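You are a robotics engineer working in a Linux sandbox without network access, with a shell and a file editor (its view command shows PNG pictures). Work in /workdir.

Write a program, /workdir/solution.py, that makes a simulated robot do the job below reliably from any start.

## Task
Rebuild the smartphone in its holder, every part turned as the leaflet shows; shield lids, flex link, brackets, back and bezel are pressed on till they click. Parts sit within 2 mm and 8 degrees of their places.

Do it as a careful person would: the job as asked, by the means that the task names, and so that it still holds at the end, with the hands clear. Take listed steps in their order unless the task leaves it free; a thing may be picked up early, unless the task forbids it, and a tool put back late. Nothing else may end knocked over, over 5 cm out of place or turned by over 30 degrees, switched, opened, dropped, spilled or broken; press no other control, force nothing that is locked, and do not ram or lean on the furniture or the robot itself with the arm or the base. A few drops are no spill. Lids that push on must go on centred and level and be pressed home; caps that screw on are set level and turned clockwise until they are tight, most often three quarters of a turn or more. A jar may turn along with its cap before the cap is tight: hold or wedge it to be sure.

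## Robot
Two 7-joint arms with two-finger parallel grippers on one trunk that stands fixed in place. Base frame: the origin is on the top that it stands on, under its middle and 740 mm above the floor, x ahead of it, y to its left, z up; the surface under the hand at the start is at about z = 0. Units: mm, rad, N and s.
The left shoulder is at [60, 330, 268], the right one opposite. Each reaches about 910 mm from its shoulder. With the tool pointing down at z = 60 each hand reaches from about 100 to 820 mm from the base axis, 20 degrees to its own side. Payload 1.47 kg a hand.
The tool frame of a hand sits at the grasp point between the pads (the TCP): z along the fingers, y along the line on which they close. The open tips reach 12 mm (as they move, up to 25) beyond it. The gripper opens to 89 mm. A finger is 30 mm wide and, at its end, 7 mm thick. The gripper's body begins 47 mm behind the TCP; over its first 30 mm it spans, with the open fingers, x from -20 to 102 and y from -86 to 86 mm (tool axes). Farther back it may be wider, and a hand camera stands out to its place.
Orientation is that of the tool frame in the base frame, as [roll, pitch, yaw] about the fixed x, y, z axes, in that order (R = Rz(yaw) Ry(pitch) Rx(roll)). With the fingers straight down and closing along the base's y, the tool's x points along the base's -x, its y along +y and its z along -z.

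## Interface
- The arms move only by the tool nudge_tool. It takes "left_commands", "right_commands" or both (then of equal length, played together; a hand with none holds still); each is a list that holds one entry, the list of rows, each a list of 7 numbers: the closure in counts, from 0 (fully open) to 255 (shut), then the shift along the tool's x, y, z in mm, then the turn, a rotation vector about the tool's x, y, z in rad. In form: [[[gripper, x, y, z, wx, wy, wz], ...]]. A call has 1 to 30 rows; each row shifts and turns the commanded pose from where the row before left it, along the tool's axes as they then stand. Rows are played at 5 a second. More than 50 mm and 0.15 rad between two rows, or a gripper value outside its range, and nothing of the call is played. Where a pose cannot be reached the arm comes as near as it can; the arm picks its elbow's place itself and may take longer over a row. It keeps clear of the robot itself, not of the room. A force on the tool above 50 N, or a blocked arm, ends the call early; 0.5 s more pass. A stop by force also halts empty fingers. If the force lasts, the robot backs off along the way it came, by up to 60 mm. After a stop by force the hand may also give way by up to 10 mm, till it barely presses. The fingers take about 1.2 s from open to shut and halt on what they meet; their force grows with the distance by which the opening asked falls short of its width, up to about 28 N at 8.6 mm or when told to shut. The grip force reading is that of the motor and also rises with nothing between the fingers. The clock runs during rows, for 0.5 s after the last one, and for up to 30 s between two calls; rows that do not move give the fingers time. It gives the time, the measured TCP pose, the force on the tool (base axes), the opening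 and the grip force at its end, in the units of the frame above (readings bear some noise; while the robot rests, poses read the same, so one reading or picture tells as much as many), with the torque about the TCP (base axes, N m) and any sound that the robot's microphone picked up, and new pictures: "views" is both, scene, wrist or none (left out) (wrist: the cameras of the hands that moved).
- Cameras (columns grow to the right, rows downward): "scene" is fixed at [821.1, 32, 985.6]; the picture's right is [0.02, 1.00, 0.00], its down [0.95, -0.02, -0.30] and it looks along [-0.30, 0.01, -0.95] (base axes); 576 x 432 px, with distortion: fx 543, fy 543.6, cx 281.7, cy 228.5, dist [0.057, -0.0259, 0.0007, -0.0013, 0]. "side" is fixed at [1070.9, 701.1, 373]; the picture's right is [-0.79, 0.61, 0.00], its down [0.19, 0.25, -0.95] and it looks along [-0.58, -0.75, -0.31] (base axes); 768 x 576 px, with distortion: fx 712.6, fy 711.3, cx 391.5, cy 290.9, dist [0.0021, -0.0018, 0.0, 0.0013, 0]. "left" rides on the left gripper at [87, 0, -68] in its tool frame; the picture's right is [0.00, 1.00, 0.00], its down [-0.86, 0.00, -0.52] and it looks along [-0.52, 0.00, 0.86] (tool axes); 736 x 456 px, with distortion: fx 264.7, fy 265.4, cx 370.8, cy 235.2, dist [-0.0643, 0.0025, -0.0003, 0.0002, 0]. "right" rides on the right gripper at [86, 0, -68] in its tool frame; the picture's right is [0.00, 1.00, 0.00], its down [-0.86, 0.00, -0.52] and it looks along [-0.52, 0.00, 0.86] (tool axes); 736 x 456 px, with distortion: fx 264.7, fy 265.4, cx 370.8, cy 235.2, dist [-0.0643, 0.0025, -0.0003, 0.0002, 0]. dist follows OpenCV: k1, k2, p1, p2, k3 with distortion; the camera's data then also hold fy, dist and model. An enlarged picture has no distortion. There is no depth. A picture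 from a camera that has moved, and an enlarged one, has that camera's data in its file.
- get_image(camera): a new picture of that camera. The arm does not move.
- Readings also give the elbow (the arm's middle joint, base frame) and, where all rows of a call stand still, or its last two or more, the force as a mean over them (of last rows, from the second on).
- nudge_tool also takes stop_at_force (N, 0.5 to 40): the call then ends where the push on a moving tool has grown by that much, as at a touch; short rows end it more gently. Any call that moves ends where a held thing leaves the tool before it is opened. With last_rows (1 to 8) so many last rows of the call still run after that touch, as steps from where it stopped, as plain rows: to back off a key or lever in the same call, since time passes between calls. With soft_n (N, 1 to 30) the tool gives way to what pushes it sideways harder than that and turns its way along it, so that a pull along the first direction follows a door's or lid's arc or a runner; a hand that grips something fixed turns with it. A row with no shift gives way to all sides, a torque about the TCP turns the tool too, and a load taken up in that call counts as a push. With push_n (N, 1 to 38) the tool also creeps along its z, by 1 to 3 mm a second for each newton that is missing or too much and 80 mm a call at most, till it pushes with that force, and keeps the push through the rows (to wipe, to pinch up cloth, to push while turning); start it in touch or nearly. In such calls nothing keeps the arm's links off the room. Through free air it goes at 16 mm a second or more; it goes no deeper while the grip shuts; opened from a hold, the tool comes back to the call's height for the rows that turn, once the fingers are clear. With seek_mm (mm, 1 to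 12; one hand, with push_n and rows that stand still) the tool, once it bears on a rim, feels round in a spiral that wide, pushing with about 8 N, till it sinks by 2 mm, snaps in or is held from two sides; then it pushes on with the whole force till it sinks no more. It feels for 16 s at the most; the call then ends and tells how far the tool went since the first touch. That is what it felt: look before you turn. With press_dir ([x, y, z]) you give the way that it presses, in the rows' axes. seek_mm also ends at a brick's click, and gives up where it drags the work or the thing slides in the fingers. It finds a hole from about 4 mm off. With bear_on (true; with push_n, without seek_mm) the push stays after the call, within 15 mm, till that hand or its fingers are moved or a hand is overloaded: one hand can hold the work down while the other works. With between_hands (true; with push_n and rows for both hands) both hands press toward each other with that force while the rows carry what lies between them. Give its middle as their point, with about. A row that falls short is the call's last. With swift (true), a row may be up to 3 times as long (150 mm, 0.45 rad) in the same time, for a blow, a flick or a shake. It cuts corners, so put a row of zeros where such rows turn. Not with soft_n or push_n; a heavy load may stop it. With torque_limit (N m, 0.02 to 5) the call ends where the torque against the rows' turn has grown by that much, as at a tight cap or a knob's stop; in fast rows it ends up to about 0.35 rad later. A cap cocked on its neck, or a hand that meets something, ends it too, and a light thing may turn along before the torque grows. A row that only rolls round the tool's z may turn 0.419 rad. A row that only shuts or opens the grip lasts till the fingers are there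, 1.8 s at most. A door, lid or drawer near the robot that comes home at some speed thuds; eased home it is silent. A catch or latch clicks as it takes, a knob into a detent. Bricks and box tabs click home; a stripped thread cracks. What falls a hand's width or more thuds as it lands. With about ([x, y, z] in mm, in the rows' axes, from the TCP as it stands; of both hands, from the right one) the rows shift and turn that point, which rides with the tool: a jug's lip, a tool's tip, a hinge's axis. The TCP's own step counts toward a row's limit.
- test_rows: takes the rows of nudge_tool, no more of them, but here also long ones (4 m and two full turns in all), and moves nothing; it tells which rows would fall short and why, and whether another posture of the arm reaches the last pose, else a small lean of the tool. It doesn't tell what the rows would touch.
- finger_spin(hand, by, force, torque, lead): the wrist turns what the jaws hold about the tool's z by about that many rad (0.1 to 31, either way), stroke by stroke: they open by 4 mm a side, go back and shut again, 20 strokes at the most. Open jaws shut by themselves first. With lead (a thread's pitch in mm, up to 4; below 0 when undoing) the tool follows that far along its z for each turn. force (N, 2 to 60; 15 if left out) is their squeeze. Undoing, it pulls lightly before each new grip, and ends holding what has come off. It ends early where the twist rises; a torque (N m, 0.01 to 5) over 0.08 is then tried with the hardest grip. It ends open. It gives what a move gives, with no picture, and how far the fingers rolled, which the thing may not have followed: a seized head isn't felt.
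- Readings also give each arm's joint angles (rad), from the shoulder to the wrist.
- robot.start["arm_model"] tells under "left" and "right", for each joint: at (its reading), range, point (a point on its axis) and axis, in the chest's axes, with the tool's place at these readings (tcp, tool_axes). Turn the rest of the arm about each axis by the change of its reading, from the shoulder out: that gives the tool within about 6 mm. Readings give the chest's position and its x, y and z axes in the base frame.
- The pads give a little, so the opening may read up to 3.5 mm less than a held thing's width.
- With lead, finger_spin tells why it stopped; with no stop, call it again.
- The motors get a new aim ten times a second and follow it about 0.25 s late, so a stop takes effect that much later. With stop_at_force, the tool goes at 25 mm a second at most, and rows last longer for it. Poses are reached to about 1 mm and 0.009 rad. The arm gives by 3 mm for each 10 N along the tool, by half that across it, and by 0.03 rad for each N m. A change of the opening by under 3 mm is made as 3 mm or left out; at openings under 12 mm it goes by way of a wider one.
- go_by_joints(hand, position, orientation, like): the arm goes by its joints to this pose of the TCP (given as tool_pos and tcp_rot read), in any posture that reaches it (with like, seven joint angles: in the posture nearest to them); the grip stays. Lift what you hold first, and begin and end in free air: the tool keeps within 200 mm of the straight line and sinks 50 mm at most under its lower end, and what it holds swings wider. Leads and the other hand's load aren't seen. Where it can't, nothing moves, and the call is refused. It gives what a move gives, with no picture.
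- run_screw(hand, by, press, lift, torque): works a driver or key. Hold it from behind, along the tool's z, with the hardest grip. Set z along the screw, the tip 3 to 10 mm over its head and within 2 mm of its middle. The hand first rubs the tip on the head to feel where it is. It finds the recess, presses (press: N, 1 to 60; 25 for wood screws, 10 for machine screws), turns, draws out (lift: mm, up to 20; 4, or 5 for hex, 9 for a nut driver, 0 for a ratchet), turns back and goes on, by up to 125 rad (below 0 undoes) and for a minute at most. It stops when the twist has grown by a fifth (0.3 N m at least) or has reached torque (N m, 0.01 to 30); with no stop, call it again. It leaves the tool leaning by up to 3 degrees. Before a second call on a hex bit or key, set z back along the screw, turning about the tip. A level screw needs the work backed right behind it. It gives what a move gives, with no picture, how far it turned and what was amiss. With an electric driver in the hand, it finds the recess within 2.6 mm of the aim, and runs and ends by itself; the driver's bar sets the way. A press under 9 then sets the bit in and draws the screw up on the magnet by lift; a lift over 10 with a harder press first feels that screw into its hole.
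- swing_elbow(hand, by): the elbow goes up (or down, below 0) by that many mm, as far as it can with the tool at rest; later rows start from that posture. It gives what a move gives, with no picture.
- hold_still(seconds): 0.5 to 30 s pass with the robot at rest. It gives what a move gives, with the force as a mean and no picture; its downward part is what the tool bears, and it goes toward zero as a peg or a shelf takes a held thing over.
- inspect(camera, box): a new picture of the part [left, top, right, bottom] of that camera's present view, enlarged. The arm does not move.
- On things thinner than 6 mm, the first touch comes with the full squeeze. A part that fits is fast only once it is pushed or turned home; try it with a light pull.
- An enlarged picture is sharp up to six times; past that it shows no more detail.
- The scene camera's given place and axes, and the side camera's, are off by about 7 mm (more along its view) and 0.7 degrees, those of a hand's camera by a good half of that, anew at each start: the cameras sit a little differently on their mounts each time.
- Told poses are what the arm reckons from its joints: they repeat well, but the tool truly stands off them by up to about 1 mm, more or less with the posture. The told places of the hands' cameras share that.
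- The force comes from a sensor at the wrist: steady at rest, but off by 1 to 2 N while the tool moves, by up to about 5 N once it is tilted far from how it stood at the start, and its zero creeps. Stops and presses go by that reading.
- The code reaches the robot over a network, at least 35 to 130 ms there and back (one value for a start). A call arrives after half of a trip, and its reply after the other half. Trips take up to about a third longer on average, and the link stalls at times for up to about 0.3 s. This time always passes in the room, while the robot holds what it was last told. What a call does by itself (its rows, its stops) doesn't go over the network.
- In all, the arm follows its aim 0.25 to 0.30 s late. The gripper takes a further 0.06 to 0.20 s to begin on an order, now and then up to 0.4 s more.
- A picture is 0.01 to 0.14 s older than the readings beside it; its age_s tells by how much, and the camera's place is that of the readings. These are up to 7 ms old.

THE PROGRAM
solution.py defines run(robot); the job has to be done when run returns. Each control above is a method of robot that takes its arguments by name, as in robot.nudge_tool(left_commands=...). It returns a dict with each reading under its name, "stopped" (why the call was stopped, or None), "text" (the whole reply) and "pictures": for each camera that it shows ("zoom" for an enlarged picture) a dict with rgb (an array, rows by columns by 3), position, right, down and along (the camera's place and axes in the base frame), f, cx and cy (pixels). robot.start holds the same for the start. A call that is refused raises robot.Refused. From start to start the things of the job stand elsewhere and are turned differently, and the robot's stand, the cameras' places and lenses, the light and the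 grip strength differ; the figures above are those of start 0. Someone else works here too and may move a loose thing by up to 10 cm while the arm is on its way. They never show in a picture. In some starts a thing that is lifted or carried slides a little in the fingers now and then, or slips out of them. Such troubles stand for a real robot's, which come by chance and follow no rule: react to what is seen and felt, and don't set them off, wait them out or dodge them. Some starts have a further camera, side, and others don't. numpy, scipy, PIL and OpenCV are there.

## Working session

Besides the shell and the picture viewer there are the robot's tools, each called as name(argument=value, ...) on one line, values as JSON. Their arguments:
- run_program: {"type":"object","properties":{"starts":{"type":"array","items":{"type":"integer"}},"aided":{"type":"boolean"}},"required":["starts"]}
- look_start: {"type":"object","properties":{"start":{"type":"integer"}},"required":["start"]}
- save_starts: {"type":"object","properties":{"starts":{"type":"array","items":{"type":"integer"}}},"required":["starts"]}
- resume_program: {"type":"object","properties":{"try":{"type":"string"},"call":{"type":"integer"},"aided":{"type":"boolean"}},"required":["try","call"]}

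Start 0 reads:
t: 0.0
left_tool_pos: [404.0, 226.8, 276.1]
left_tcp_rot: [-3.142, 0.0, -3.142]
left_force: [0.0, 0.0, 0.0]
left_wrist_torque: [0.0, 0.0, 0.0]
left_width: 88.8
left_grip_force: 0.1
left_joint angles: [0.644, -0.424, -0.3, 2.295, -0.127, 1.255, -2.731]
left_elbow: [10.0, 386.9, 555.9]
right_tool_pos: [428.0, -175.9, 260.3]
right_tcp_rot: [-3.141, 0.0, 3.141]
right_force: [0.0, 0.0, 0.0]
right_wrist_torque: [0.0, 0.0, 0.0]
right_width: 88.8
right_grip_force: 0.0
right_joint angles: [1.436, -0.44, -0.899, 2.201, -0.36, 1.248, -2.435]
right_elbow: [87.9, -430.2, 546.8]
chest position: [-0.0, 0.0, 267.9]
chest axes: [[1.0, -0.0004, 0.0], [0.0004, 1.0, 0.0], [0.0, 0.0, 1.0]]
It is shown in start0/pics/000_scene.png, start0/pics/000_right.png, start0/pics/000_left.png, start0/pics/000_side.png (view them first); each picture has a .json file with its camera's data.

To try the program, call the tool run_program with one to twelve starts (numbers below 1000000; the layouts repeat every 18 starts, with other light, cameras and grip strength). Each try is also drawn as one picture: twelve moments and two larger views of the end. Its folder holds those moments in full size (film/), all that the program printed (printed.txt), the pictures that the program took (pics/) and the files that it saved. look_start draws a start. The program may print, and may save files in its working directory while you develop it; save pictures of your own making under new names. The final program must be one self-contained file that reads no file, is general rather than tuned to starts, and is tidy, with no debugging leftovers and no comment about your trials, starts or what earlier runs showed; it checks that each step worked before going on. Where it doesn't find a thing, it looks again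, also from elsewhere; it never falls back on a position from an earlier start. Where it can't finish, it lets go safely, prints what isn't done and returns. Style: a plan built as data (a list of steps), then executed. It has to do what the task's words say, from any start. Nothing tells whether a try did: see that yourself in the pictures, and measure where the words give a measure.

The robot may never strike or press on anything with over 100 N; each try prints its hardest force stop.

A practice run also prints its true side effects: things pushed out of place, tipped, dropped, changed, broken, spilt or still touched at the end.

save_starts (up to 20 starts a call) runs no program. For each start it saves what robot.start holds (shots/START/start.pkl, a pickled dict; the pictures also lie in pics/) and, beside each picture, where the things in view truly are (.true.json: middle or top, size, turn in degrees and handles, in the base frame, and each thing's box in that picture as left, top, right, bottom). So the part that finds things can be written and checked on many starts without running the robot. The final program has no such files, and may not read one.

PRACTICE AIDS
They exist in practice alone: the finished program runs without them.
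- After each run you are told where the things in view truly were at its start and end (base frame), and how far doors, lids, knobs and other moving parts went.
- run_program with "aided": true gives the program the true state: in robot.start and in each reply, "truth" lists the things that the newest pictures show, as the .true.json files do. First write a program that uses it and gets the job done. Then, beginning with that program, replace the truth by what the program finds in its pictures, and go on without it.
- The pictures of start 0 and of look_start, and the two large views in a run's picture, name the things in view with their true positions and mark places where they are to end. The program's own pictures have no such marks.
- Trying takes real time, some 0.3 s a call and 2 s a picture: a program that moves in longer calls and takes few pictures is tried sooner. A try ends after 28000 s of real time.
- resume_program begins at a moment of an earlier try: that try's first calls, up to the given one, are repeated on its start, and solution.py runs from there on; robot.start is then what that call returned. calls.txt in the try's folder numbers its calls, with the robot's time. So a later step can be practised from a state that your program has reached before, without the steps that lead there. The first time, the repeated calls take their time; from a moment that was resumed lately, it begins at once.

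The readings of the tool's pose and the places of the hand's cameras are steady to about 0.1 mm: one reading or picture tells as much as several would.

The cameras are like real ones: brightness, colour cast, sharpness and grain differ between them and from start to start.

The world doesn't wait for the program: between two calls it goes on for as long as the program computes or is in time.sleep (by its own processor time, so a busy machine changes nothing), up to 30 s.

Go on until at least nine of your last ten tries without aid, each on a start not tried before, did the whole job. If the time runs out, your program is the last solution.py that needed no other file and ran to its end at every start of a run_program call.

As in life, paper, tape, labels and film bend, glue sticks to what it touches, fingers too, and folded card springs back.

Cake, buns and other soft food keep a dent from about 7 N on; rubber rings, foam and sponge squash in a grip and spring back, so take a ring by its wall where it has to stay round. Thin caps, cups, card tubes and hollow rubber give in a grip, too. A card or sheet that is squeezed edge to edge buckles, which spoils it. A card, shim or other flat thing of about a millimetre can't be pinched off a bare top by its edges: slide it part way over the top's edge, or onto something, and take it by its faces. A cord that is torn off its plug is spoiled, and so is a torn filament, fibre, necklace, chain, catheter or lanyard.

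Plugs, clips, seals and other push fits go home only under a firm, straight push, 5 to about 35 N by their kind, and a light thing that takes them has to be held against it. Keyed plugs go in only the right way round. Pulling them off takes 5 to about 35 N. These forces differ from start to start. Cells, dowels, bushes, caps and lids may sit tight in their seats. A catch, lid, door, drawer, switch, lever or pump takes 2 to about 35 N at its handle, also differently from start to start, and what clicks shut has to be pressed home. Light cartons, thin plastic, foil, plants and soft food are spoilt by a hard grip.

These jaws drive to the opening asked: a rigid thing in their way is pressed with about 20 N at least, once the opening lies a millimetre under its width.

```bash
cd /workdir; ls -laR . | head -50; for f in start0/pics/*.json; do echo $f; cat $f; echo; done; nproc; free -g; python3 -c "import cv2, scipy, numpy; print(cv2.__version__, scipy.__version__, numpy.__version__)"
```

```text
.:
total 16
drwxr-xr-x  4 agent agent 4096 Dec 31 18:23 .
drwxr-xr-x 22 root  root  4096 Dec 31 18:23 ..
drwxr-xr-x  2 agent agent 4096 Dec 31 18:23 pics
drwxr-xr-x  3 agent agent 4096 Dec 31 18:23 start0

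./pics:
total 8
drwxr-xr-x 2 agent agent 4096 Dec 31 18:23 .
drwxr-xr-x 4 agent agent 4096 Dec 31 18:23 ..

./start0:
total 12
drwxr-xr-x 3 agent agent 4096 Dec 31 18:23 .
drwxr-xr-x 4 agent agent 4096 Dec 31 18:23 ..
drwxr-xr-x 2 agent agent 4096 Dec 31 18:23 pics

./start0/pics:
total 1952
drwxr-xr-x 2 agent agent   4096 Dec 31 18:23 .
drwxr-xr-x 3 agent agent   4096 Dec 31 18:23 ..
-rw-r--r-- 1 agent agent    269 Jan  1  1970 000_left.json
-rw-r--r-- 1 agent agent 426013 Jan  1  1970 000_left.png
-rw-r--r-- 1 agent agent    270 Jan  1  1970 000_right.json
-rw-r--r-- 1 agent agent 425509 Jan  1  1970 000_right.png
-rw-r--r-- 1 agent agent    268 Jan  1  1970 000_scene.json
-rw-r--r-- 1 agent agent 387715 Jan  1  1970 000_scene.png
-rw-r--r-- 1 agent agent    269 Jan  1  1970 000_side.json
-rw-r--r-- 1 agent agent 726707 Jan  1  1970 000_side.png
start0/pics/000_left.json
{"position": [317.3, 226.3, 344.1], "right": [0.0004, 1.0, 0.0007], "down": [0.857, -0.0006, 0.5154], "along": [0.5154, 0.0004, -0.857], "f": 264.7, "cx": 370.8, "cy": 235.2, "fy": 265.4, "dist": [-0.0643, 0.0025, -0.0003, 0.0002, 0], "model": "radial", "age_s": 0.109}
start0/pics/000_right.json
{"position": [340.8, -176.7, 328.0], "right": [0.0001, 1.0, 0.0006], "down": [0.857, -0.0004, 0.5154], "along": [0.5154, 0.0005, -0.857], "f": 264.7, "cx": 370.8, "cy": 235.2, "fy": 265.4, "dist": [-0.0643, 0.0025, -0.0003, 0.0002, 0], "model": "radial", "age_s": 0.115}
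start0/pics/000_scene.json
{"position": [821.1, 32.0, 985.6], "right": [0.021, 0.9998, 0.0], "down": [0.9539, -0.02, -0.2994], "along": [-0.2993, 0.0063, -0.9541], "f": 543.0, "cx": 281.7, "cy": 228.5, "fy": 543.6, "dist": [0.057, -0.0259, 0.0007, -0.0013, 0], "model": "radial", "age_s": 0.116}
start0/pics/000_side.json
{"position": [1070.9, 701.1, 373.0], "right": [-0.7925, 0.6099, 0.0], "down": [0.1904, 0.2474, -0.95], "along": [-0.5794, -0.7529, -0.3122], "f": 712.6, "cx": 391.5, "cy": 290.9, "fy": 711.3, "dist": [0.0021, -0.0018, 0.0, 0.0013, 0], "model": "radial", "age_s": 0.134}
2
               total        used        free      shared  buff/cache   available
Mem:               3           0           3           0           0           3
Swap:              0           0           0
4.12.0 1.16.1 2.3.5
```

View /workdir/start0/pics/000_scene.png

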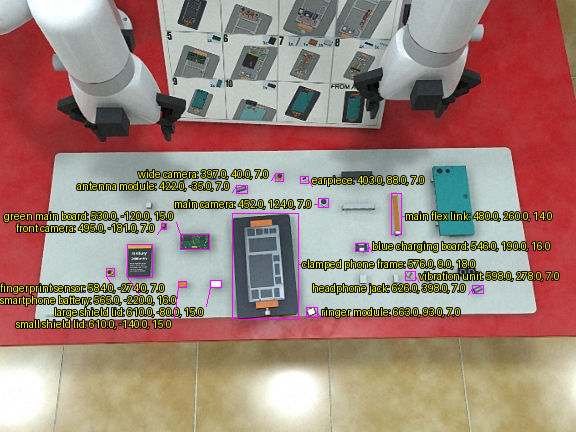

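View /workdir/start0/pics/000_right.png

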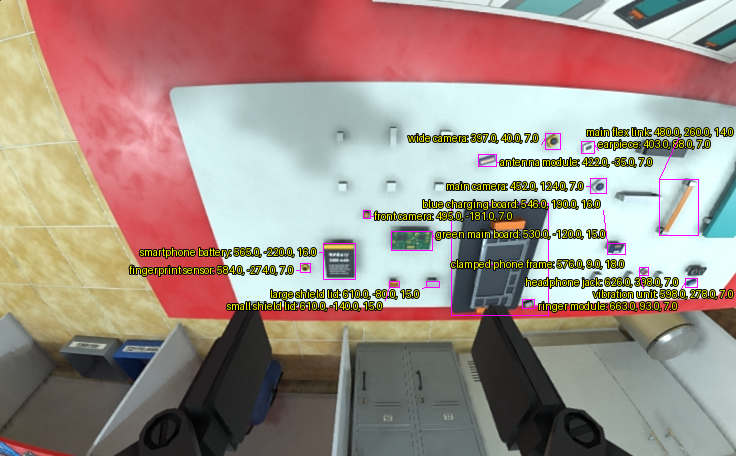

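View /workdir/start0/pics/000_left.png

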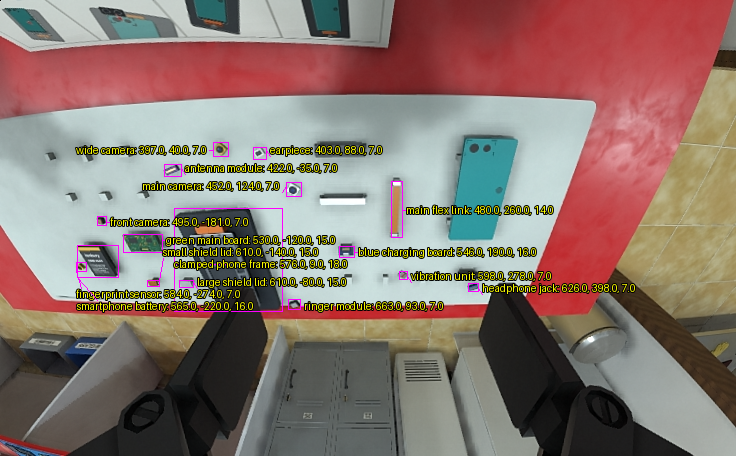

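View /workdir/start0/pics/000_side.png

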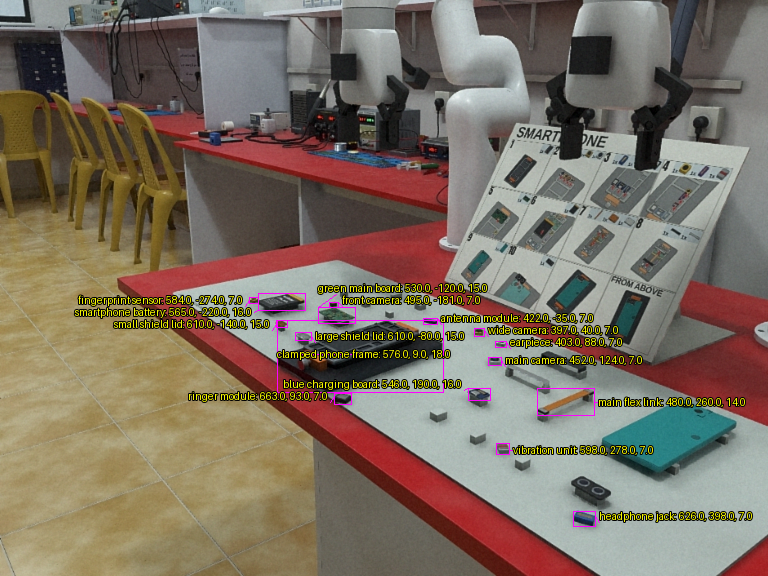

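save_starts(starts=[0,1,2,3,4,5,6,7,8,9,10,11,12,13,14,15,16,17])

```text
shots/0: start.pkl, pics/000_scene.true.json, pics/000_right.true.json, pics/000_left.true.json, pics/000_side.true.json
shots/1: start.pkl, pics/000_scene.true.json, pics/000_right.true.json, pics/000_left.true.json, pics/000_side.true.json
shots/2: start.pkl, pics/000_scene.true.json, pics/000_right.true.json, pics/000_left.true.json, pics/000_side.true.json
shots/3: start.pkl, pics/000_scene.true.json, pics/000_right.true.json, pics/000_left.true.json, pics/000_side.true.json
shots/4: start.pkl, pics/000_scene.true.json, pics/000_right.true.json, pics/000_left.true.json, pics/000_side.true.json
shots/5: start.pkl, pics/000_scene.true.json, pics/000_right.true.json, pics/000_left.true.json, pics/000_side.true.json
shots/6: start.pkl, pics/000_scene.true.json, pics/000_right.true.json, pics/000_left.true.json, pics/000_side.true.json
shots/7: start.pkl, pics/000_scene.true.json, pics/000_right.true.json, pics/000_left.true.json, pics/000_side.true.json
shots/8: start.pkl, pics/000_scene.true.json, pics/000_right.true.json, pics/000_left.true.json, pics/000_side.true.json
shots/9: start.pkl, pics/000_scene.true.json, pics/000_right.true.json, pics/000_left.true.json, pics/000_side.true.json
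shots/10: start.pkl, pics/000_scene.true.json, pics/000_right.true.json, pics/000_left.true.json, pics/000_side.true.json
shots/11: start.pkl, pics/000_scene.true.json, pics/000_right.true.json, pics/000_left.true.json, pics/000_side.true.json
shots/12: start.pkl, pics/000_scene.true.json, pics/000_right.true.json, pics/000_left.true.json, pics/000_side.true.json
shots/13: start.pkl, pics/000_scene.true.json, pics/000_right.true.json, pics/000_left.true.json, pics/000_side.true.json
shots/14: start.pkl, pics/000_scene.true.json, pics/000_right.true.json, pics/000_left.true.json, pics/000_side.true.json
shots/15: start.pkl, pics/000_scene.true.json, pics/000_right.true.json, pics/000_left.true.json, pics/000_side.true.json
shots/16: start.pkl, pics/000_scene.true.json, pics/000_right.true.json, pics/000_left.true.json, pics/000_side.true.json
shots/17: start.pkl, pics/000_scene.true.json, pics/000_right.true.json, pics/000_left.true.json, pics/000_side.true.json
```

```bash
cd /workdir; ls -R shots/0; for f in shots/0/pics/*.true.json; do echo $f; cat $f; echo; done; python3 -c "
import pickle
d=pickle.load(open('shots/0/start.pkl','rb'))
for k,v in d.items():
    if k=='pictures':
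        for c,p in v.items(): print(c,{kk:(vv if kk!='rgb' else vv.shape) for kk,vv in p.items()})
    else: print(k,':',v)
"
```

```text
shots/0:
pics
start.pkl

shots/0/pics:
000_left.json
000_left.png
000_left.true.json
000_right.json
000_right.png
000_right.true.json
000_scene.json
000_scene.png
000_scene.true.json
000_side.json
000_side.png
000_side.true.json
shots/0/pics/000_left.true.json
{"time_s": 0.0, "things": [{"name": "clamped phone frame", "centre": [576.0, 9.0, 18.0], "size": [110.0, 190.0, 28.0], "yaw": 94.0, "tilt": 0, "foot_top_z": [4.0, 32.0], "box": [174, 208, 282, 311]}, {"name": "main camera", "centre": [452.0, 124.0, 7.0], "size": [14.0, 14.0, 7.0], "yaw": -127.0, "tilt": 0, "foot_top_z": [4.0, 11.0], "box": [286, 182, 301, 196]}, {"name": "wide camera", "centre": [397.0, 40.0, 7.0], "size": [12.0, 12.0, 7.0], "yaw": 41.0, "tilt": 0, "foot_top_z": [4.0, 11.0], "box": [213, 142, 228, 156]}, {"name": "front camera", "centre": [495.0, -181.0, 7.0], "size": [8.0, 10.0, 6.0], "yaw": -97.0, "tilt": 0, "foot_top_z": [4.0, 10.0], "box": [97, 216, 106, 225]}, {"name": "earpiece", "centre": [403.0, 88.0, 7.0], "size": [12.0, 9.0, 5.0], "yaw": 114.0, "tilt": 0, "foot_top_z": [4.0, 9.0], "box": [253, 147, 266, 159]}, {"name": "ringer module", "centre": [663.0, 93.0, 7.0], "size": [13.0, 16.0, 6.0], "yaw": -157.0, "tilt": 0, "foot_top_z": [4.0, 10.0], "box": [288, 299, 300, 309]}, {"name": "headphone jack", "centre": [626.0, 398.0, 7.0], "size": [9.0, 16.0, 6.0], "yaw": -155.0, "tilt": 0, "foot_top_z": [4.0, 10.0], "box": [468, 283, 478, 291]}, {"name": "vibration unit", "centre": [598.0, 278.0, 7.0], "size": [10.0, 13.0, 5.0], "yaw": 146.0, "tilt": 0, "foot_top_z": [4.0, 9.0], "box": [399, 271, 407, 279]}, {"name": "antenna module", "centre": [422.0, -35.0, 7.0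], "size": [8.0, 20.0, 5.0], "yaw": -162.0, "tilt": 0, "foot_top_z": [4.0, 9.0], "box": [164, 164, 181, 176]}, {"name": "fingerprint sensor", "centre": [584.0, -274.0, 7.0], "size": [11.0, 11.0, 5.0], "yaw": -153.0, "tilt": 0, "foot_top_z": [4.0, 9.0], "box": [76, 262, 86, 271]}, {"name": "green main board", "centre": [530.0, -120.0, 15.0], "size": [54.0, 30.0, 4.0], "yaw": 90.0, "tilt": 0, "foot_top_z": [13.0, 18.0], "box": [123, 234, 162, 252]}, {"name": "blue charging board", "centre": [546.0, 190.0, 16.0], "size": [22.0, 17.0, 6.0], "yaw": 90.0, "tilt": 0, "foot_top_z": [13.0, 19.0], "box": [339, 246, 354, 257]}, {"name": "smartphone battery", "centre": [565.0, -220.0, 16.0], "size": [42.0, 60.0, 5.0], "yaw": 90.0, "tilt": 0, "foot_top_z": [13.0, 18.0], "box": [77, 245, 118, 277]}, {"name": "large shield lid", "centre": [610.0, -80.0, 15.0], "size": [20.0, 13.0, 3.0], "yaw": 90.0, "tilt": 0, "foot_top_z": [13.0, 16.0], "box": [179, 280, 193, 287]}, {"name": "small shield lid", "centre": [610.0, -140.0, 15.0], "size": [15.0, 11.0, 3.0], "yaw": 90.0, "tilt": 0, "foot_top_z": [13.0, 16.0], "box": [147, 280, 159, 286]}, {"name": "main flex link", "centre": [480.0, 260.0, 14.0], "size": [11.0, 84.0, 3.0], "yaw": 90.0, "tilt": 0, "foot_top_z": [13.0, 16.0], "box": [391, 181, 402, 237]}]}
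shots/0/pics/000_right.true.json
{"time_s": 0.0, "things": [{"name": "clamped phone frame", "centre": [576.0, 9.0, 18.0], "size": [110.0, 190.0, 28.0], "yaw": 94.0, "tilt": 0, "foot_top_z": [4.0, 32.0], "box": [451, 203, 548, 315]}, {"name": "main camera", "centre": [452.0, 124.0, 7.0], "size": [14.0, 14.0, 7.0], "yaw": -127.0, "tilt": 0, "foot_top_z": [4.0, 11.0], "box": [590, 178, 606, 193]}, {"name": "wide camera", "centre": [397.0, 40.0, 7.0], "size": [12.0, 12.0, 7.0], "yaw": 41.0, "tilt": 0, "foot_top_z": [4.0, 11.0], "box": [545, 133, 560, 149]}, {"name": "front camera", "centre": [495.0, -181.0, 7.0], "size": [8.0, 10.0, 6.0], "yaw": -97.0, "tilt": 0, "foot_top_z": [4.0, 10.0], "box": [363, 210, 370, 218]}, {"name": "earpiece", "centre": [403.0, 88.0, 7.0], "size": [12.0, 9.0, 5.0], "yaw": 114.0, "tilt": 0, "foot_top_z": [4.0, 9.0], "box": [581, 141, 594, 153]}, {"name": "ringer module", "centre": [663.0, 93.0, 7.0], "size": [13.0, 16.0, 6.0], "yaw": -157.0, "tilt": 0, "foot_top_z": [4.0, 10.0], "box": [522, 299, 534, 308]}, {"name": "headphone jack", "centre": [626.0, 398.0, 7.0], "size": [9.0, 16.0, 6.0], "yaw": -155.0, "tilt": 0, "foot_top_z": [4.0, 10.0], "box": [685, 278, 697, 287]}, {"name": "vibration unit", "centre": [598.0, 278.0, 7.0], "size": [10.0, 13.0, 5.0], "yaw": 146.0, "tilt": 0, "foot_top_z": [4.0, 9.0], "box": [639, 267, 648, 275]}, {"name": "antenna module", "centre": [422.0, -35.0, 7.0], "size": [8.0, 20.0, 5.0], "yaw": -162.0, "tilt": 0, "foot_top_z": [4.0, 9.0], "box": [478, 154, 496, 166]}, {"name": "fingerprint sensor", "centre": [584.0, -274.0, 7.0], "size": [11.0, 11.0, 5.0], "yaw": -153.0, "tilt": 0, "foot_top_z": [4.0, 9.0], "box": [300, 263, 310, 272]}, {"name": "green main board", "centre": [530.0, -120.0, 15.0], "size": [54.0, 30.0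, 4.0], "yaw": 90.0, "tilt": 0, "foot_top_z": [13.0, 18.0], "box": [391, 231, 432, 250]}, {"name": "blue charging board", "centre": [546.0, 190.0, 16.0], "size": [22.0, 17.0, 6.0], "yaw": 90.0, "tilt": 0, "foot_top_z": [13.0, 19.0], "box": [607, 243, 625, 254]}, {"name": "smartphone battery", "centre": [565.0, -220.0, 16.0], "size": [42.0, 60.0, 5.0], "yaw": 90.0, "tilt": 0, "foot_top_z": [13.0, 18.0], "box": [323, 243, 355, 279]}, {"name": "large shield lid", "centre": [610.0, -80.0, 15.0], "size": [20.0, 13.0, 3.0], "yaw": 90.0, "tilt": 0, "foot_top_z": [13.0, 16.0], "box": [426, 281, 439, 287]}, {"name": "small shield lid", "centre": [610.0, -140.0, 15.0], "size": [15.0, 11.0, 3.0], "yaw": 90.0, "tilt": 0, "foot_top_z": [13.0, 16.0], "box": [389, 281, 399, 287]}, {"name": "main flex link", "centre": [480.0, 260.0, 14.0], "size": [11.0, 84.0, 3.0], "yaw": 90.0, "tilt": 0, "foot_top_z": [13.0, 16.0], "box": [659, 179, 698, 235]}]}
shots/0/pics/000_scene.true.json
{"time_s": 0.0, "things": [{"name": "clamped phone frame", "centre": [576.0, 9.0, 18.0], "size": [110.0, 190.0, 28.0], "yaw": 94.0, "tilt": 0, "foot_top_z": [4.0, 32.0], "box": [232, 213, 298, 319]}, {"name": "main camera", "centre": [452.0, 124.0, 7.0], "size": [14.0, 14.0, 7.0], "yaw": -127.0, "tilt": 0, "foot_top_z": [4.0, 11.0], "box": [318, 198, 328, 207]}, {"name": "wide camera", "centre": [397.0, 40.0, 7.0], "size": [12.0, 12.0, 7.0], "yaw": 41.0, "tilt": 0, "foot_top_z": [4.0, 11.0], "box": [275, 173, 283, 181]}, {"name": "front camera", "centre": [495.0, -181.0, 7.0], "size": [8.0, 10.0, 6.0], "yaw": -97.0, "tilt": 0, "foot_top_z": [4.0, 10.0], "box": [161, 223, 166, 229]}, {"name": "earpiece", "centre": [403.0, 88.0, 7.0], "size": [12.0, 9.0, 5.0], "yaw": 114.0, "tilt": 0, "foot_top_z": [4.0, 9.0], "box":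 [300, 176, 308, 183]}, {"name": "ringer module", "centre": [663.0, 93.0, 7.0], "size": [13.0, 16.0, 6.0], "yaw": -157.0, "tilt": 0, "foot_top_z": [4.0, 10.0], "box": [306, 307, 317, 317]}, {"name": "headphone jack", "centre": [626.0, 398.0, 7.0], "size": [9.0, 16.0, 6.0], "yaw": -155.0, "tilt": 0, "foot_top_z": [4.0, 10.0], "box": [472, 285, 483, 293]}, {"name": "vibration unit", "centre": [598.0, 278.0, 7.0], "size": [10.0, 13.0, 5.0], "yaw": 146.0, "tilt": 0, "foot_top_z": [4.0, 9.0], "box": [405, 271, 415, 280]}, {"name": "antenna module", "centre": [422.0, -35.0, 7.0], "size": [8.0, 20.0, 5.0], "yaw": -162.0, "tilt": 0, "foot_top_z": [4.0, 9.0], "box": [236, 185, 247, 193]}, {"name": "fingerprint sensor", "centre": [584.0, -274.0, 7.0], "size": [11.0, 11.0, 5.0], "yaw": -153.0, "tilt": 0, "foot_top_z": [4.0, 9.0], "box": [106, 268, 114, 276]}, {"name": "green main board", "centre": [530.0, -120.0, 15.0], "size": [54.0, 30.0, 4.0], "yaw": 90.0, "tilt": 0, "foot_top_z": [13.0, 18.0], "box": [180, 234, 209, 249]}, {"name": "blue charging board", "centre": [546.0, 190.0, 16.0], "size": [22.0, 17.0, 6.0], "yaw": 90.0, "tilt": 0, "foot_top_z": [13.0, 19.0], "box": [355, 243, 368, 251]}, {"name": "smartphone battery", "centre": [565.0, -220.0, 16.0], "size": [42.0, 60.0, 5.0], "yaw": 90.0, "tilt": 0, "foot_top_z": [13.0, 18.0], "box": [127, 244, 152, 277]}, {"name": "large shield lid", "centre": [610.0, -80.0, 15.0], "size": [20.0, 13.0, 3.0], "yaw": 90.0, "tilt": 0, "foot_top_z": [13.0, 16.0], "box": [210, 280, 221, 287]}, {"name": "small shield lid", "centre": [610.0, -140.0, 15.0], "size": [15.0, 11.0, 3.0], "yaw": 90.0, "tilt": 0, "foot_top_z": [13.0, 16.0], "box": [178, 281, 186, 287]}, {"name": "main flex link", "centre": [480.0, 260.0, 14.0], "size": [11.0, 84.0, 3.0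], "yaw": 90.0, "tilt": 0, "foot_top_z": [13.0, 16.0], "box": [391, 193, 401, 234]}]}
shots/0/pics/000_side.true.json
{"time_s": 0.0, "things": [{"name": "clamped phone frame", "centre": [576.0, 9.0, 18.0], "size": [110.0, 190.0, 28.0], "yaw": 94.0, "tilt": 0, "foot_top_z": [4.0, 32.0], "box": [277, 320, 443, 392]}, {"name": "main camera", "centre": [452.0, 124.0, 7.0], "size": [14.0, 14.0, 7.0], "yaw": -127.0, "tilt": 0, "foot_top_z": [4.0, 11.0], "box": [488, 357, 501, 365]}, {"name": "wide camera", "centre": [397.0, 40.0, 7.0], "size": [12.0, 12.0, 7.0], "yaw": 41.0, "tilt": 0, "foot_top_z": [4.0, 11.0], "box": [474, 328, 484, 336]}, {"name": "front camera", "centre": [495.0, -181.0, 7.0], "size": [8.0, 10.0, 6.0], "yaw": -97.0, "tilt": 0, "foot_top_z": [4.0, 10.0], "box": [329, 302, 338, 307]}, {"name": "earpiece", "centre": [403.0, 88.0, 7.0], "size": [12.0, 9.0, 5.0], "yaw": 114.0, "tilt": 0, "foot_top_z": [4.0, 9.0], "box": [495, 341, 506, 347]}, {"name": "ringer module", "centre": [663.0, 93.0, 7.0], "size": [13.0, 16.0, 6.0], "yaw": -157.0, "tilt": 0, "foot_top_z": [4.0, 10.0], "box": [334, 393, 351, 404]}, {"name": "headphone jack", "centre": [626.0, 398.0, 7.0], "size": [9.0, 16.0, 6.0], "yaw": -155.0, "tilt": 0, "foot_top_z": [4.0, 10.0], "box": [573, 511, 595, 526]}, {"name": "vibration unit", "centre": [598.0, 278.0, 7.0], "size": [10.0, 13.0, 5.0], "yaw": 146.0, "tilt": 0, "foot_top_z": [4.0, 9.0], "box": [496, 443, 509, 454]}, {"name": "antenna module", "centre": [422.0, -35.0, 7.0], "size": [8.0, 20.0, 5.0], "yaw": -162.0, "tilt": 0, "foot_top_z": [4.0, 9.0], "box": [423, 318, 437, 324]}, {"name": "fingerprint sensor", "centre": [584.0, -274.0, 7.0], "size": [11.0, 11.0, 5.0], "yaw": -153.0, "tilt": 0, "foot_top_z": [4.0, 9.0], "box": [249, 297, 258, 303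]}, {"name": "green main board", "centre": [530.0, -120.0, 15.0], "size": [54.0, 30.0, 4.0], "yaw": 90.0, "tilt": 0, "foot_top_z": [13.0, 18.0], "box": [318, 307, 355, 323]}, {"name": "blue charging board", "centre": [546.0, 190.0, 16.0], "size": [22.0, 17.0, 6.0], "yaw": 90.0, "tilt": 0, "foot_top_z": [13.0, 19.0], "box": [468, 388, 490, 400]}, {"name": "smartphone battery", "centre": [565.0, -220.0, 16.0], "size": [42.0, 60.0, 5.0], "yaw": 90.0, "tilt": 0, "foot_top_z": [13.0, 18.0], "box": [258, 293, 305, 310]}, {"name": "large shield lid", "centre": [610.0, -80.0, 15.0], "size": [20.0, 13.0, 3.0], "yaw": 90.0, "tilt": 0, "foot_top_z": [13.0, 16.0], "box": [295, 332, 311, 340]}, {"name": "small shield lid", "centre": [610.0, -140.0, 15.0], "size": [15.0, 11.0, 3.0], "yaw": 90.0, "tilt": 0, "foot_top_z": [13.0, 16.0], "box": [276, 320, 287, 327]}, {"name": "main flex link", "centre": [480.0, 260.0, 14.0], "size": [11.0, 84.0, 3.0], "yaw": 90.0, "tilt": 0, "foot_top_z": [13.0, 16.0], "box": [537, 388, 594, 415]}]}
stopped : None
text : t: 0.0
left_tool_pos: [404.0, 226.8, 276.1]
left_tcp_rot: [-3.142, 0.0, -3.142]
left_force: [0.0, 0.0, 0.0]
left_wrist_torque: [0.0, 0.0, 0.0]
left_width: 88.8
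left_grip_force: 0.1
left_joint angles: [0.644, -0.424, -0.3, 2.295, -0.127, 1.255, -2.731]
left_elbow: [10.0, 386.9, 555.9]
right_tool_pos: [428.0, -175.9, 260.3]
right_tcp_rot: [-3.141, 0.0, 3.141]
right_force: [0.0, 0.0, 0.0]
right_wrist_torque: [0.0, 0.0, 0.0]
right_width: 88.8
right_grip_force: 0.0
right_joint angles: [1.436, -0.44, -0.899, 2.201, -0.36, 1.248, -2.435]
right_elbow: [87.9, -430.2, 546.8]
chest position: [-0.0, 0.0, 267.9]
chest axes: [[1.0, -0.0004, 0.0], [0.0004, 1.0, 0.0], [0.0, 0.0, 1.0]]
t : 0.0
left_tool_pos : [404.0, 226.8, 276.1]
left_tcp_rot : [-3.142, 0.0, -3.142]
left_force : [0.0, 0.0, 0.0]
left_wrist_torque : [0.0, 0.0, 0.0]
left_width : 88.8
left_grip_force : 0.1
left_joint angles : [0.644, -0.424, -0.3, 2.295, -0.127, 1.255, -2.731]
left_elbow : [10.0, 386.9, 555.9]
right_tool_pos : [428.0, -175.9, 260.3]
right_tcp_rot : [-3.141, 0.0, 3.141]
right_force : [0.0, 0.0, 0.0]
right_wrist_torque : [0.0, 0.0, 0.0]
right_width : 88.8
right_grip_force : 0.0
right_joint angles : [1.436, -0.44, -0.899, 2.201, -0.36, 1.248, -2.435]
right_elbow : [87.9, -430.2, 546.8]
chest position : [-0.0, 0.0, 267.9]
chest axes : [[1.0, -0.0004, 0.0], [0.0004, 1.0, 0.0], [0.0, 0.0, 1.0]]
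scene {'position': array([821.1,  32. , 985.6]), 'right': array([0.021 , 0.9998, 0.    ]), 'down': array([ 0.9539, -0.02  , -0.2994]), 'along': array([-0.2993,  0.0063, -0.9541]), 'f': 543.0, 'cx': 281.7, 'cy': 228.5, 'fy': 543.6, 'dist': array([ 0.057 , -0.0259,  0.0007, -0.0013,  0.    ]), 'model': 'radial', 'age_s': 0.116, 'rgb': (432, 576, 3)}
right {'position': array([ 340.8, -176.7,  328. ]), 'right': array([1.e-04, 1.e+00, 6.e-04]), 'down': array([ 8.570e-01, -4.000e-04,  5.154e-01]), 'along': array([ 5.154e-01,  5.000e-04, -8.570e-01]), 'f': 264.7, 'cx': 370.8, 'cy': 235.2, 'fy': 265.4, 'dist': array([-0.0643,  0.0025, -0.0003,  0.0002,  0.    ]), 'model': 'radial', 'age_s': 0.115, 'rgb': (456, 736, 3)}
left {'position': array([317.3, 226.3, 344.1]), 'right': array([4.e-04, 1.e+00, 7.e-04]), 'down': array([ 8.570e-01, -6.000e-04,  5.154e-01]), 'along': array([ 5.154e-01,  4.000e-04, -8.570e-01]), 'f': 264.7, 'cx': 370.8, 'cy': 235.2, 'fy': 265.4, 'dist': array([-0.0643,  0.0025, -0.0003,  0.0002,  0.    ]), 'model': 'radial', 'age_s': 0.109, 'rgb': (456, 736, 3)}
side {'position': array([1070.9,  701.1,  373. ]), 'right': array([-0.7925,  0.6099,  0.    ]), 'down': array([ 0.1904,  0.2474, -0.95  ]), 'along': array([-0.5794, -0.7529, -0.3122]), 'f': 712.6, 'cx': 391.5, 'cy': 290.9, 'fy': 711.3, 'dist': array([ 0.0021, -0.0018,  0.    ,  0.0013,  0.    ]), 'model': 'radial', 'age_s': 0.134, 'rgb': (576, 768, 3)}
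arm_model : {'left': {'at': [0.64438, -0.42377, -0.2995, 2.29511, -0.12776, 1.25559, -2.73144], 'range': [[-3.05433, 3.05433], [-2.02458, 2.05949], [-3.05433, 3.05433], [-0.05236, 3.15905], [-3.05433, 3.05433], [-1.65806, 3.10669], [-3.05433, 3.05433]], 'point': [[60.0, 330.0, 0.0], [60.0, 330.0, 0.0], [-36.3, 402.4, 267.1], [9.5, 387.3, 287.7], [334.0, 257.1, 254.8], [334.0, 257.1, 254.8], [403.7, 226.8, 157.8]], 'axis': [[0.0, 0.0, -1.0], [0.6007, 0.7994, 0.0], [0.3288, -0.247, -0.9115], [0.3591, 0.9254, -0.1213], [-0.8721, 0.379, 0.3097], [0.3985, 0.9172, -0.0001], [-0.0003, 0.0003, 1.0]], 'slides': [False, False, False, False, False, False, False], 'tcp': [403.8, 226.7, 8.0], 'tool_axes': [[-1.0, -0.0003, -0.0003], [-0.0003, 1.0, -0.0003], [0.0003, -0.0003, -1.0]]}, 'right': {'at': [1.43658, -0.44, -0.89797, 2.20034, -0.35954, 1.24704, -2.43526], 'range': [[-3.05433, 3.05433], [-2.02458, 2.05949], [-3.05433, 3.05433], [-0.05236, 3.15905], [-3.05433, 3.05433], [-1.65806, 3.10669], [-3.05433, 3.05433]], 'point': [[60.0, -330.0, 0.0], [60.0, -330.0, 0.0], [43.3, -453.7, 265.1], [87.9, -429.8, 279.1], [370.1, -224.7, 238.9], [370.1, -224.7, 238.9], [428.0, -175.4, 141.9]], 'axis': [[0.0, 0.0, 1.0], [-0.991, 0.1339, 0.0], [-0.057, -0.4221, 0.9048], [-0.5228, 0.7847, 0.3331], [0.7211, 0.6155, -0.3181], [-0.6494, 0.7605, -0.0006], [0.0003, -0.0005, -1.0]], 'slides': [False, False, False, False, False, False, False], 'tcp': [428.0, -175.5, -7.9], 'tool_axes': [[-1.0, -0.0005, -0.0003], [-0.0005, 1.0, -0.0005], [0.0003, -0.0005, -1.0]]}}
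```

```bash
cd /workdir; mkdir -p tmp; python3 -c "
import json,glob
for s in range(18):
    names={}
    for f in sorted(glob.glob(f'shots/{s}/pics/*.true.json')):
        for t in json.load(open(f))['things']:
            names[t['name']]=t
    print('START',s,len(names))
    for n,t in names.items(): print('   ',n,t['centre'],t['size'],t['yaw'],t['foot_top_z'], {k:v for k,v in t.items() if k not in ('name','centre','size','yaw','foot_top_z','box','tilt')})
" | head -150
python3 -c "
import cv2,numpy as np
ims=[cv2.imread(f'shots/{s}/pics/000_scene.png') for s in range(18)]
print([i.shape for i in ims])
for k in range(3):
    g=np.vstack([np.hstack(ims[6*k+3*r:6*k+3*r+3]) for r in range(2)])
    cv2.imwrite(f'tmp/scenes{k}.png',g)
"
```

```text
START 0 16
    clamped phone frame [576.0, 9.0, 18.0] [110.0, 190.0, 28.0] 94.0 [4.0, 32.0] {}
    main camera [452.0, 124.0, 7.0] [14.0, 14.0, 7.0] -127.0 [4.0, 11.0] {}
    wide camera [397.0, 40.0, 7.0] [12.0, 12.0, 7.0] 41.0 [4.0, 11.0] {}
    front camera [495.0, -181.0, 7.0] [8.0, 10.0, 6.0] -97.0 [4.0, 10.0] {}
    earpiece [403.0, 88.0, 7.0] [12.0, 9.0, 5.0] 114.0 [4.0, 9.0] {}
    ringer module [663.0, 93.0, 7.0] [13.0, 16.0, 6.0] -157.0 [4.0, 10.0] {}
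    headphone jack [626.0, 398.0, 7.0] [9.0, 16.0, 6.0] -155.0 [4.0, 10.0] {}
    vibration unit [598.0, 278.0, 7.0] [10.0, 13.0, 5.0] 146.0 [4.0, 9.0] {}
    antenna module [422.0, -35.0, 7.0] [8.0, 20.0, 5.0] -162.0 [4.0, 9.0] {}
    fingerprint sensor [584.0, -274.0, 7.0] [11.0, 11.0, 5.0] -153.0 [4.0, 9.0] {}
    green main board [530.0, -120.0, 15.0] [54.0, 30.0, 4.0] 90.0 [13.0, 18.0] {}
    blue charging board [546.0, 190.0, 16.0] [22.0, 17.0, 6.0] 90.0 [13.0, 19.0] {}
    smartphone battery [565.0, -220.0, 16.0] [42.0, 60.0, 5.0] 90.0 [13.0, 18.0] {}
    large shield lid [610.0, -80.0, 15.0] [20.0, 13.0, 3.0] 90.0 [13.0, 16.0] {}
    small shield lid [610.0, -140.0, 15.0] [15.0, 11.0, 3.0] 90.0 [13.0, 16.0] {}
    main flex link [480.0, 260.0, 14.0] [11.0, 84.0, 3.0] 90.0 [13.0, 16.0] {}
START 1 16
    clamped phone frame [485.0, 0.0, 18.0] [110.0, 190.0, 28.0] 90.0 [4.0, 32.0] {}
    main camera [628.0, -169.0, 7.0] [14.0, 14.0, 7.0] -64.0 [4.0, 11.0] {}
    wide camera [644.0, 85.0, 7.0] [12.0, 12.0, 7.0] 28.0 [4.0, 11.0] {}
    front camera [615.0, -264.0, 7.0] [8.0, 10.0, 6.0] -157.0 [4.0, 10.0] {}
    earpiece [443.0, -205.0, 9.0] [12.0, 9.0, 5.0] -171.0 [4.0, 15.0] {}
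    ringer module [633.0, 8.0, 7.0] [13.0, 16.0, 6.0] 166.0 [4.0, 10.0] {}
    headphone jack [659.0, -50.0, 7.0] [9.0, 16.0, 6.0] 116.0 [4.0, 10.0] {}
    vibration unit [582.0, 211.0, 7.0] [10.0, 13.0, 5.0] -32.0 [4.0, 9.0] {}
    antenna module [679.0, -222.0, 4.0] [8.0, 20.0, 5.0] -34.0 [0.0, 8.0] {}
    fingerprint sensor [622.0, -346.0, 7.0] [11.0, 11.0, 5.0] 163.0 [4.0, 9.0] {}
    green main board [530.0, -170.0, 15.0] [54.0, 30.0, 4.0] 90.0 [13.0, 18.0] {}
    blue charging board [546.0, 140.0, 16.0] [22.0, 17.0, 6.0] 90.0 [13.0, 19.0] {}
    smartphone battery [565.0, -270.0, 16.0] [42.0, 60.0, 5.0] 90.0 [13.0, 18.0] {}
    large shield lid [610.0, -130.0, 15.0] [20.0, 13.0, 3.0] 90.0 [13.0, 16.0] {}
    small shield lid [610.0, -190.0, 15.0] [15.0, 11.0, 3.0] 90.0 [13.0, 16.0] {}
    main flex link [480.0, 210.0, 14.0] [11.0, 84.0, 3.0] 90.0 [13.0, 16.0] {}
START 2 16
    clamped phone frame [534.0, 82.0, 18.0] [110.0, 190.0, 28.0] -74.0 [4.0, 32.0] {}
    main camera [352.0, 64.0, 7.0] [14.0, 14.0, 7.0] 83.0 [4.0, 11.0] {}
    wide camera [356.0, 117.0, 7.0] [12.0, 12.0, 7.0] 11.0 [4.0, 11.0] {}
    front camera [502.0, -184.0, 7.0] [8.0, 10.0, 6.0] -60.0 [4.0, 10.0] {}
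    earpiece [370.0, 18.0, 7.0] [12.0, 9.0, 5.0] 24.0 [4.0, 9.0] {}
    ringer module [438.0, 197.0, 7.0] [13.0, 16.0, 6.0] -34.0 [4.0, 10.0] {}
    headphone jack [582.0, 212.0, 7.0] [9.0, 16.0, 6.0] 146.0 [4.0, 10.0] {}
    vibration unit [637.0, 406.0, 7.0] [10.0, 13.0, 5.0] 72.0 [4.0, 9.0] {}
    antenna module [619.0, -45.0, 7.0] [8.0, 20.0, 5.0] -45.0 [4.0, 9.0] {}
    fingerprint sensor [384.0, -252.0, 7.0] [11.0, 11.0, 5.0] -178.0 [4.0, 9.0] {}
    green main board [530.0, -70.0, 15.0] [54.0, 30.0, 4.0] 90.0 [13.0, 18.0] {}
    blue charging board [546.0, 240.0, 16.0] [22.0, 17.0, 6.0] 90.0 [13.0, 19.0] {}
    smartphone battery [565.0, -170.0, 16.0] [42.0, 60.0, 5.0] 90.0 [13.0, 18.0] {}
    large shield lid [610.0, -30.0, 15.0] [20.0, 13.0, 3.0] 90.0 [13.0, 16.0] {}
    small shield lid [610.0, -90.0, 15.0] [15.0, 11.0, 3.0] 90.0 [13.0, 16.0] {}
    main flex link [480.0, 310.0, 14.0] [11.0, 84.0, 3.0] 90.0 [13.0, 16.0] {}
START 3 16
    clamped phone frame [475.0, 33.0, 18.0] [110.0, 190.0, 28.0] -84.0 [4.0, 32.0] {}
    main camera [325.0, -99.0, 7.0] [14.0, 14.0, 7.0] -163.0 [4.0, 11.0] {}
    wide camera [590.0, -181.0, 7.0] [12.0, 12.0, 7.0] 41.0 [4.0, 11.0] {}
    front camera [373.0, -304.0, 7.0] [8.0, 10.0, 6.0] -81.0 [4.0, 10.0] {}
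    earpiece [553.0, -153.0, 7.0] [12.0, 9.0, 5.0] 109.0 [4.0, 9.0] {}
    ringer module [307.0, -45.0, 7.0] [13.0, 16.0, 6.0] 154.0 [4.0, 10.0] {}
    headphone jack [605.0, -90.0, 7.0] [9.0, 16.0, 6.0] -129.0 [4.0, 10.0] {}
    vibration unit [569.0, 223.0, 7.0] [10.0, 13.0, 5.0] 163.0 [4.0, 9.0] {}
    antenna module [630.0, -243.0, 5.0] [8.0, 20.0, 5.0] 103.0 [0.0, 10.0] {}
    fingerprint sensor [380.0, -224.0, 7.0] [11.0, 11.0, 5.0] -102.0 [4.0, 9.0] {}
    green main board [483.0, -157.0, 15.0] [54.0, 30.0, 4.0] 90.0 [13.0, 18.0] {}
    blue charging board [497.0, 153.0, 16.0] [22.0, 17.0, 6.0] 90.0 [13.0, 19.0] {}
    smartphone battery [519.0, -257.0, 16.0] [42.0, 60.0, 5.0] 90.0 [13.0, 18.0] {}
    large shield lid [563.0, -117.0, 15.0] [20.0, 13.0, 3.0] 90.0 [13.0, 16.0] {}
    small shield lid [563.0, -177.0, 15.0] [15.0, 11.0, 3.0] 90.0 [13.0, 16.0] {}
    main flex link [432.0, 223.0, 14.0] [11.0, 84.0, 3.0] 90.0 [13.0, 16.0] {}
START 4 16
    clamped phone frame [485.0, 100.0, 18.0] [110.0, 190.0, 28.0] 90.0 [4.0, 32.0] {}
    main camera [487.0, -104.0, 7.0] [14.0, 14.0, 7.0] -167.0 [4.0, 11.0] {}
    wide camera [374.0, 10.0, 7.0] [12.0, 12.0, 7.0] 92.0 [4.0, 11.0] {}
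    front camera [381.0, -205.0, 7.0] [8.0, 10.0, 6.0] -3.0 [4.0, 10.0] {}
    earpiece [436.0, -99.0, 7.0] [12.0, 9.0, 5.0] -120.0 [4.0, 9.0] {}
    ringer module [604.0, 50.0, 7.0] [13.0, 16.0, 6.0] -77.0 [4.0, 10.0] {}
    headphone jack [572.0, 521.0, 7.0] [9.0, 16.0, 6.0] -146.0 [4.0, 10.0] {}
    vibration unit [577.0, 344.0, 7.0] [10.0, 13.0, 5.0] -30.0 [4.0, 9.0] {}
    antenna module [620.0, -100.0, 7.0] [8.0, 20.0, 5.0] 158.0 [4.0, 9.0] {}
    fingerprint sensor [436.0, -203.0, 7.0] [11.0, 11.0, 5.0] 90.0 [4.0, 9.0] {}
    green main board [530.0, -70.0, 15.0] [54.0, 30.0, 4.0] 90.0 [13.0, 18.0] {}
    blue charging board [546.0, 240.0, 16.0] [22.0, 17.0, 6.0] 90.0 [13.0, 19.0] {}
    smartphone battery [565.0, -170.0, 16.0] [42.0, 60.0, 5.0] 90.0 [13.0, 18.0] {}
    large shield lid [610.0, -30.0, 15.0] [20.0, 13.0, 3.0] 90.0 [13.0, 16.0] {}
    small shield lid [610.0, -90.0, 15.0] [15.0, 11.0, 3.0] 90.0 [13.0, 16.0] {}
    main flex link [480.0, 310.0, 14.0] [11.0, 84.0, 3.0] 90.0 [13.0, 16.0] {}
START 5 16
    clamped phone frame [533.0, 82.0, 18.0] [110.0, 190.0, 28.0] -96.0 [4.0, 32.0] {}
    main camera [349.0, 126.0, 7.0] [14.0, 14.0, 7.0] 3.0 [4.0, 11.0] {}
    wide camera [688.0, 15.0, 3.0] [12.0, 12.0, 7.0] 85.0 [0.0, 7.0] {}
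    front camera [592.0, -220.0, 7.0] [8.0, 10.0, 6.0] -4.0 [4.0, 10.0] {}
    earpiece [371.0, 240.0, 7.0] [12.0, 9.0, 5.0] -140.0 [4.0, 9.0] {}
    ringer module [366.0, 282.0, 7.0] [13.0, 16.0, 6.0] 156.0 [4.0, 10.0] {}
    headphone jack [580.0, 469.0, 7.0] [9.0, 16.0, 6.0] -141.0 [4.0, 10.0] {}
    vibration unit [634.0, 395.0, 7.0] [10.0, 13.0, 5.0] -80.0 [4.0, 9.0] {}
    antenna module [532.0, -108.0, 7.0] [8.0, 20.0, 5.0] -66.0 [4.0, 9.0] {}
    fingerprint sensor [633.0, -152.0, 7.0] [11.0, 11.0, 5.0] 115.0 [4.0, 9.0] {}
    green main board [530.0, -70.0, 15.0] [54.0, 30.0, 4.0] 90.0 [13.0, 18.0] {}
    blue charging board [546.0, 240.0, 16.0] [22.0, 17.0, 6.0] 90.0 [13.0, 19.0] {}
    smartphone battery [565.0, -170.0, 16.0] [42.0, 60.0, 5.0] 90.0 [13.0, 18.0] {}
    large shield lid [610.0, -30.0, 15.0] [20.0, 13.0, 3.0] 90.0 [13.0, 16.0] {}
    small shield lid [610.0, -90.0, 15.0] [15.0, 11.0, 3.0] 90.0 [13.0, 16.0] {}
    main flex link [480.0, 310.0, 14.0] [11.0, 84.0, 3.0] 90.0 [13.0, 16.0] {}
START 6 16
    clamped phone frame [490.0, -12.0, 18.0] [110.0, 190.0, 28.0] 68.0 [4.0, 32.0] {}
    main camera [520.0, 98.0, 7.0] [14.0, 14.0, 7.0] 126.0 [4.0, 11.0] {}
    wide camera [657.0, -156.0, 7.0] [12.0, 12.0, 7.0] 38.0 [4.0, 11.0] {}
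    front camera [406.0, -322.0, 7.0] [8.0, 10.0, 6.0] 5.0 [4.0, 10.0] {}
    earpiece [482.0, -160.0, 7.0] [12.0, 9.0, 5.0] 142.0 [4.0, 9.0] {}
    ringer module [562.0, -181.0, 7.0] [13.0, 16.0, 6.0] 11.0 [4.0, 10.0] {}
    headphone jack [654.0, 366.0, 7.0] [9.0, 16.0, 6.0] -23.0 [4.0, 10.0] {}
    vibration unit [348.0, 306.0, 7.0] [10.0, 13.0, 5.0] -138.0 [4.0, 9.0] {}
    antenna module [625.0, -40.0, 7.0] [8.0, 20.0, 5.0] 0.0 [4.0, 9.0] {}
    fingerprint sensor [544.0, -230.0, 7.0] [11.0, 11.0, 5.0] -88.0 [4.0, 9.0] {}
    green main board [530.0, -170.0, 15.0] [54.0, 30.0, 4.0] 90.0 [13.0, 18.0] {}
    blue charging board [546.0, 140.0, 16.0] [22.0, 17.0, 6.0] 90.0 [13.0, 19.0] {}
    smartphone battery [565.0, -270.0, 16.0] [42.0, 60.0, 5.0] 90.0 [13.0, 18.0] {}
    large shield lid [610.0, -130.0, 15.0] [20.0, 13.0, 3.0] 90.0 [13.0, 16.0] {}
    small shield lid [610.0, -190.0, 15.0] [15.0, 11.0, 3.0] 90.0 [13.0, 16.0] {}
    main flex link [480.0, 210.0, 14.0] [11.0, 84.0, 3.0] 90.0 [13.0, 16.0] {}
START 7 16
    clamped phone frame [485.0, 100.0, 18.0] [110.0, 190.0, 28.0] 90.0 [4.0, 32.0] {}
    main camera [622.0, -47.0, 7.0] [14.0, 14.0, 7.0] -103.0 [4.0, 11.0] {}
    wide camera [360.0, 144.0, 7.0] [12.0, 12.0, 7.0] -90.0 [4.0, 11.0] {}
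    front camera [636.0, -119.0, 7.0] [8.0, 10.0, 6.0] 37.0 [4.0, 10.0] {}
    earpiece [619.0, 70.0, 7.0] [12.0, 9.0, 5.0] 36.0 [4.0, 9.0] {}
    ringer module [385.0, 13.0, 7.0] [13.0, 16.0, 6.0] -20.0 [4.0, 10.0] {}
    headphone jack [688.0, 182.0, 3.0] [9.0, 16.0, 6.0] 167.0 [0.0, 6.0] {}
    vibration unit [358.0, 357.0, 7.0] [10.0, 13.0, 5.0] 177.0 [4.0, 9.0] {}
    antenna module [467.0, -4.0, 7.0] [8.0, 20.0, 5.0] 104.0 [4.0, 9.0] {}
    fingerprint sensor [408.0, -133.0, 7.0] [11.0, 11.0, 5.0] -37.0 [4.0, 9.0] {}
    green main board [530.0, -70.0, 15.0] [54.0, 30.0, 4.0] 90.0 [13.0, 18.0] {}
    blue charging board [546.0, 240.0, 16.0] [22.0, 17.0, 6.0] 90.0 [13.0, 19.0] {}
    smartphone battery [565.0, -170.0, 16.0] [42.0, 60.0, 5.0] 90.0 [13.0, 18.0] {}
    large shield lid [610.0, -30.0, 15.0] [20.0, 13.0, 3.0] 90.0 [13.0, 16.0] {}
    small shield lid [610.0, -90.0, 15.0] [15.0, 11.0, 3.0] 90.0 [13.0, 16.0] {}
    main flex link [480.0, 310.0, 14.0] [11.0, 84.0, 3.0] 90.0 [13.0, 16.0] {}
START 8 16
    clamped phone frame [561.0, -38.0, 18.0] [110.0, 190.0, 28.0] -94.0 [4.0, 32.0] {}
    main camera [363.0, 25.0, 7.0] [14.0, 14.0, 7.0] 139.0 [4.0, 11.0] {}
    wide camera [403.0, -128.0, 7.0] [12.0, 12.0, 7.0] -18.0 [4.0, 11.0] {}
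    front camera [477.0, -310.0, 7.0] [8.0, 10.0, 6.0] 20.0 [4.0, 10.0] {}
    earpiece [346.0, -167.0, 7.0] [12.0, 9.0, 5.0] 1.0 [4.0, 9.0] {}
    ringer module [631.0, 381.0, 7.0] [13.0, 16.0, 6.0] 128.0 [4.0, 10.0] {}
    headphone jack [672.0, 146.0, 6.0] [9.0, 16.0, 6.0] -132.0 [0.0, 13.0] {}
    vibration unit [362.0, 289.0, 7.0] [10.0, 13.0, 5.0] -124.0 [4.0, 9.0] {}
    antenna module [363.0, -11.0, 7.0] [8.0, 20.0, 5.0] 6.0 [4.0, 9.0] {}
    fingerprint sensor [579.0, -228.0, 7.0] [11.0, 11.0, 5.0] -107.0 [4.0, 9.0] {}
    green main board [530.0, -170.0, 15.0] [54.0, 30.0, 4.0] 90.0 [13.0, 18.0] {}
    blue charging board [546.0, 140.0, 16.0] [22.0, 17.0, 6.0] 90.0 [13.0, 19.0] {}
    smartphone battery [565.0, -270.0, 16.0] [42.0, 60.0, 5.0] 90.0 [13.0, 18.0] {}
[(432, 576, 3), (432, 576, 3), (432, 576, 3), (432, 576, 3), (432, 576, 3), (432, 576, 3), (432, 576, 3), (432, 576, 3), (432, 576, 3), (432, 576, 3), (432, 576, 3), (432, 576, 3), (432, 576, 3), (432, 576, 3), (432, 576, 3), (432, 576, 3), (432, 576, 3), (432, 576, 3)]Exception ignored on flushing sys.stdout:
BrokenPipeError: [Errno 32] Broken pipe
```

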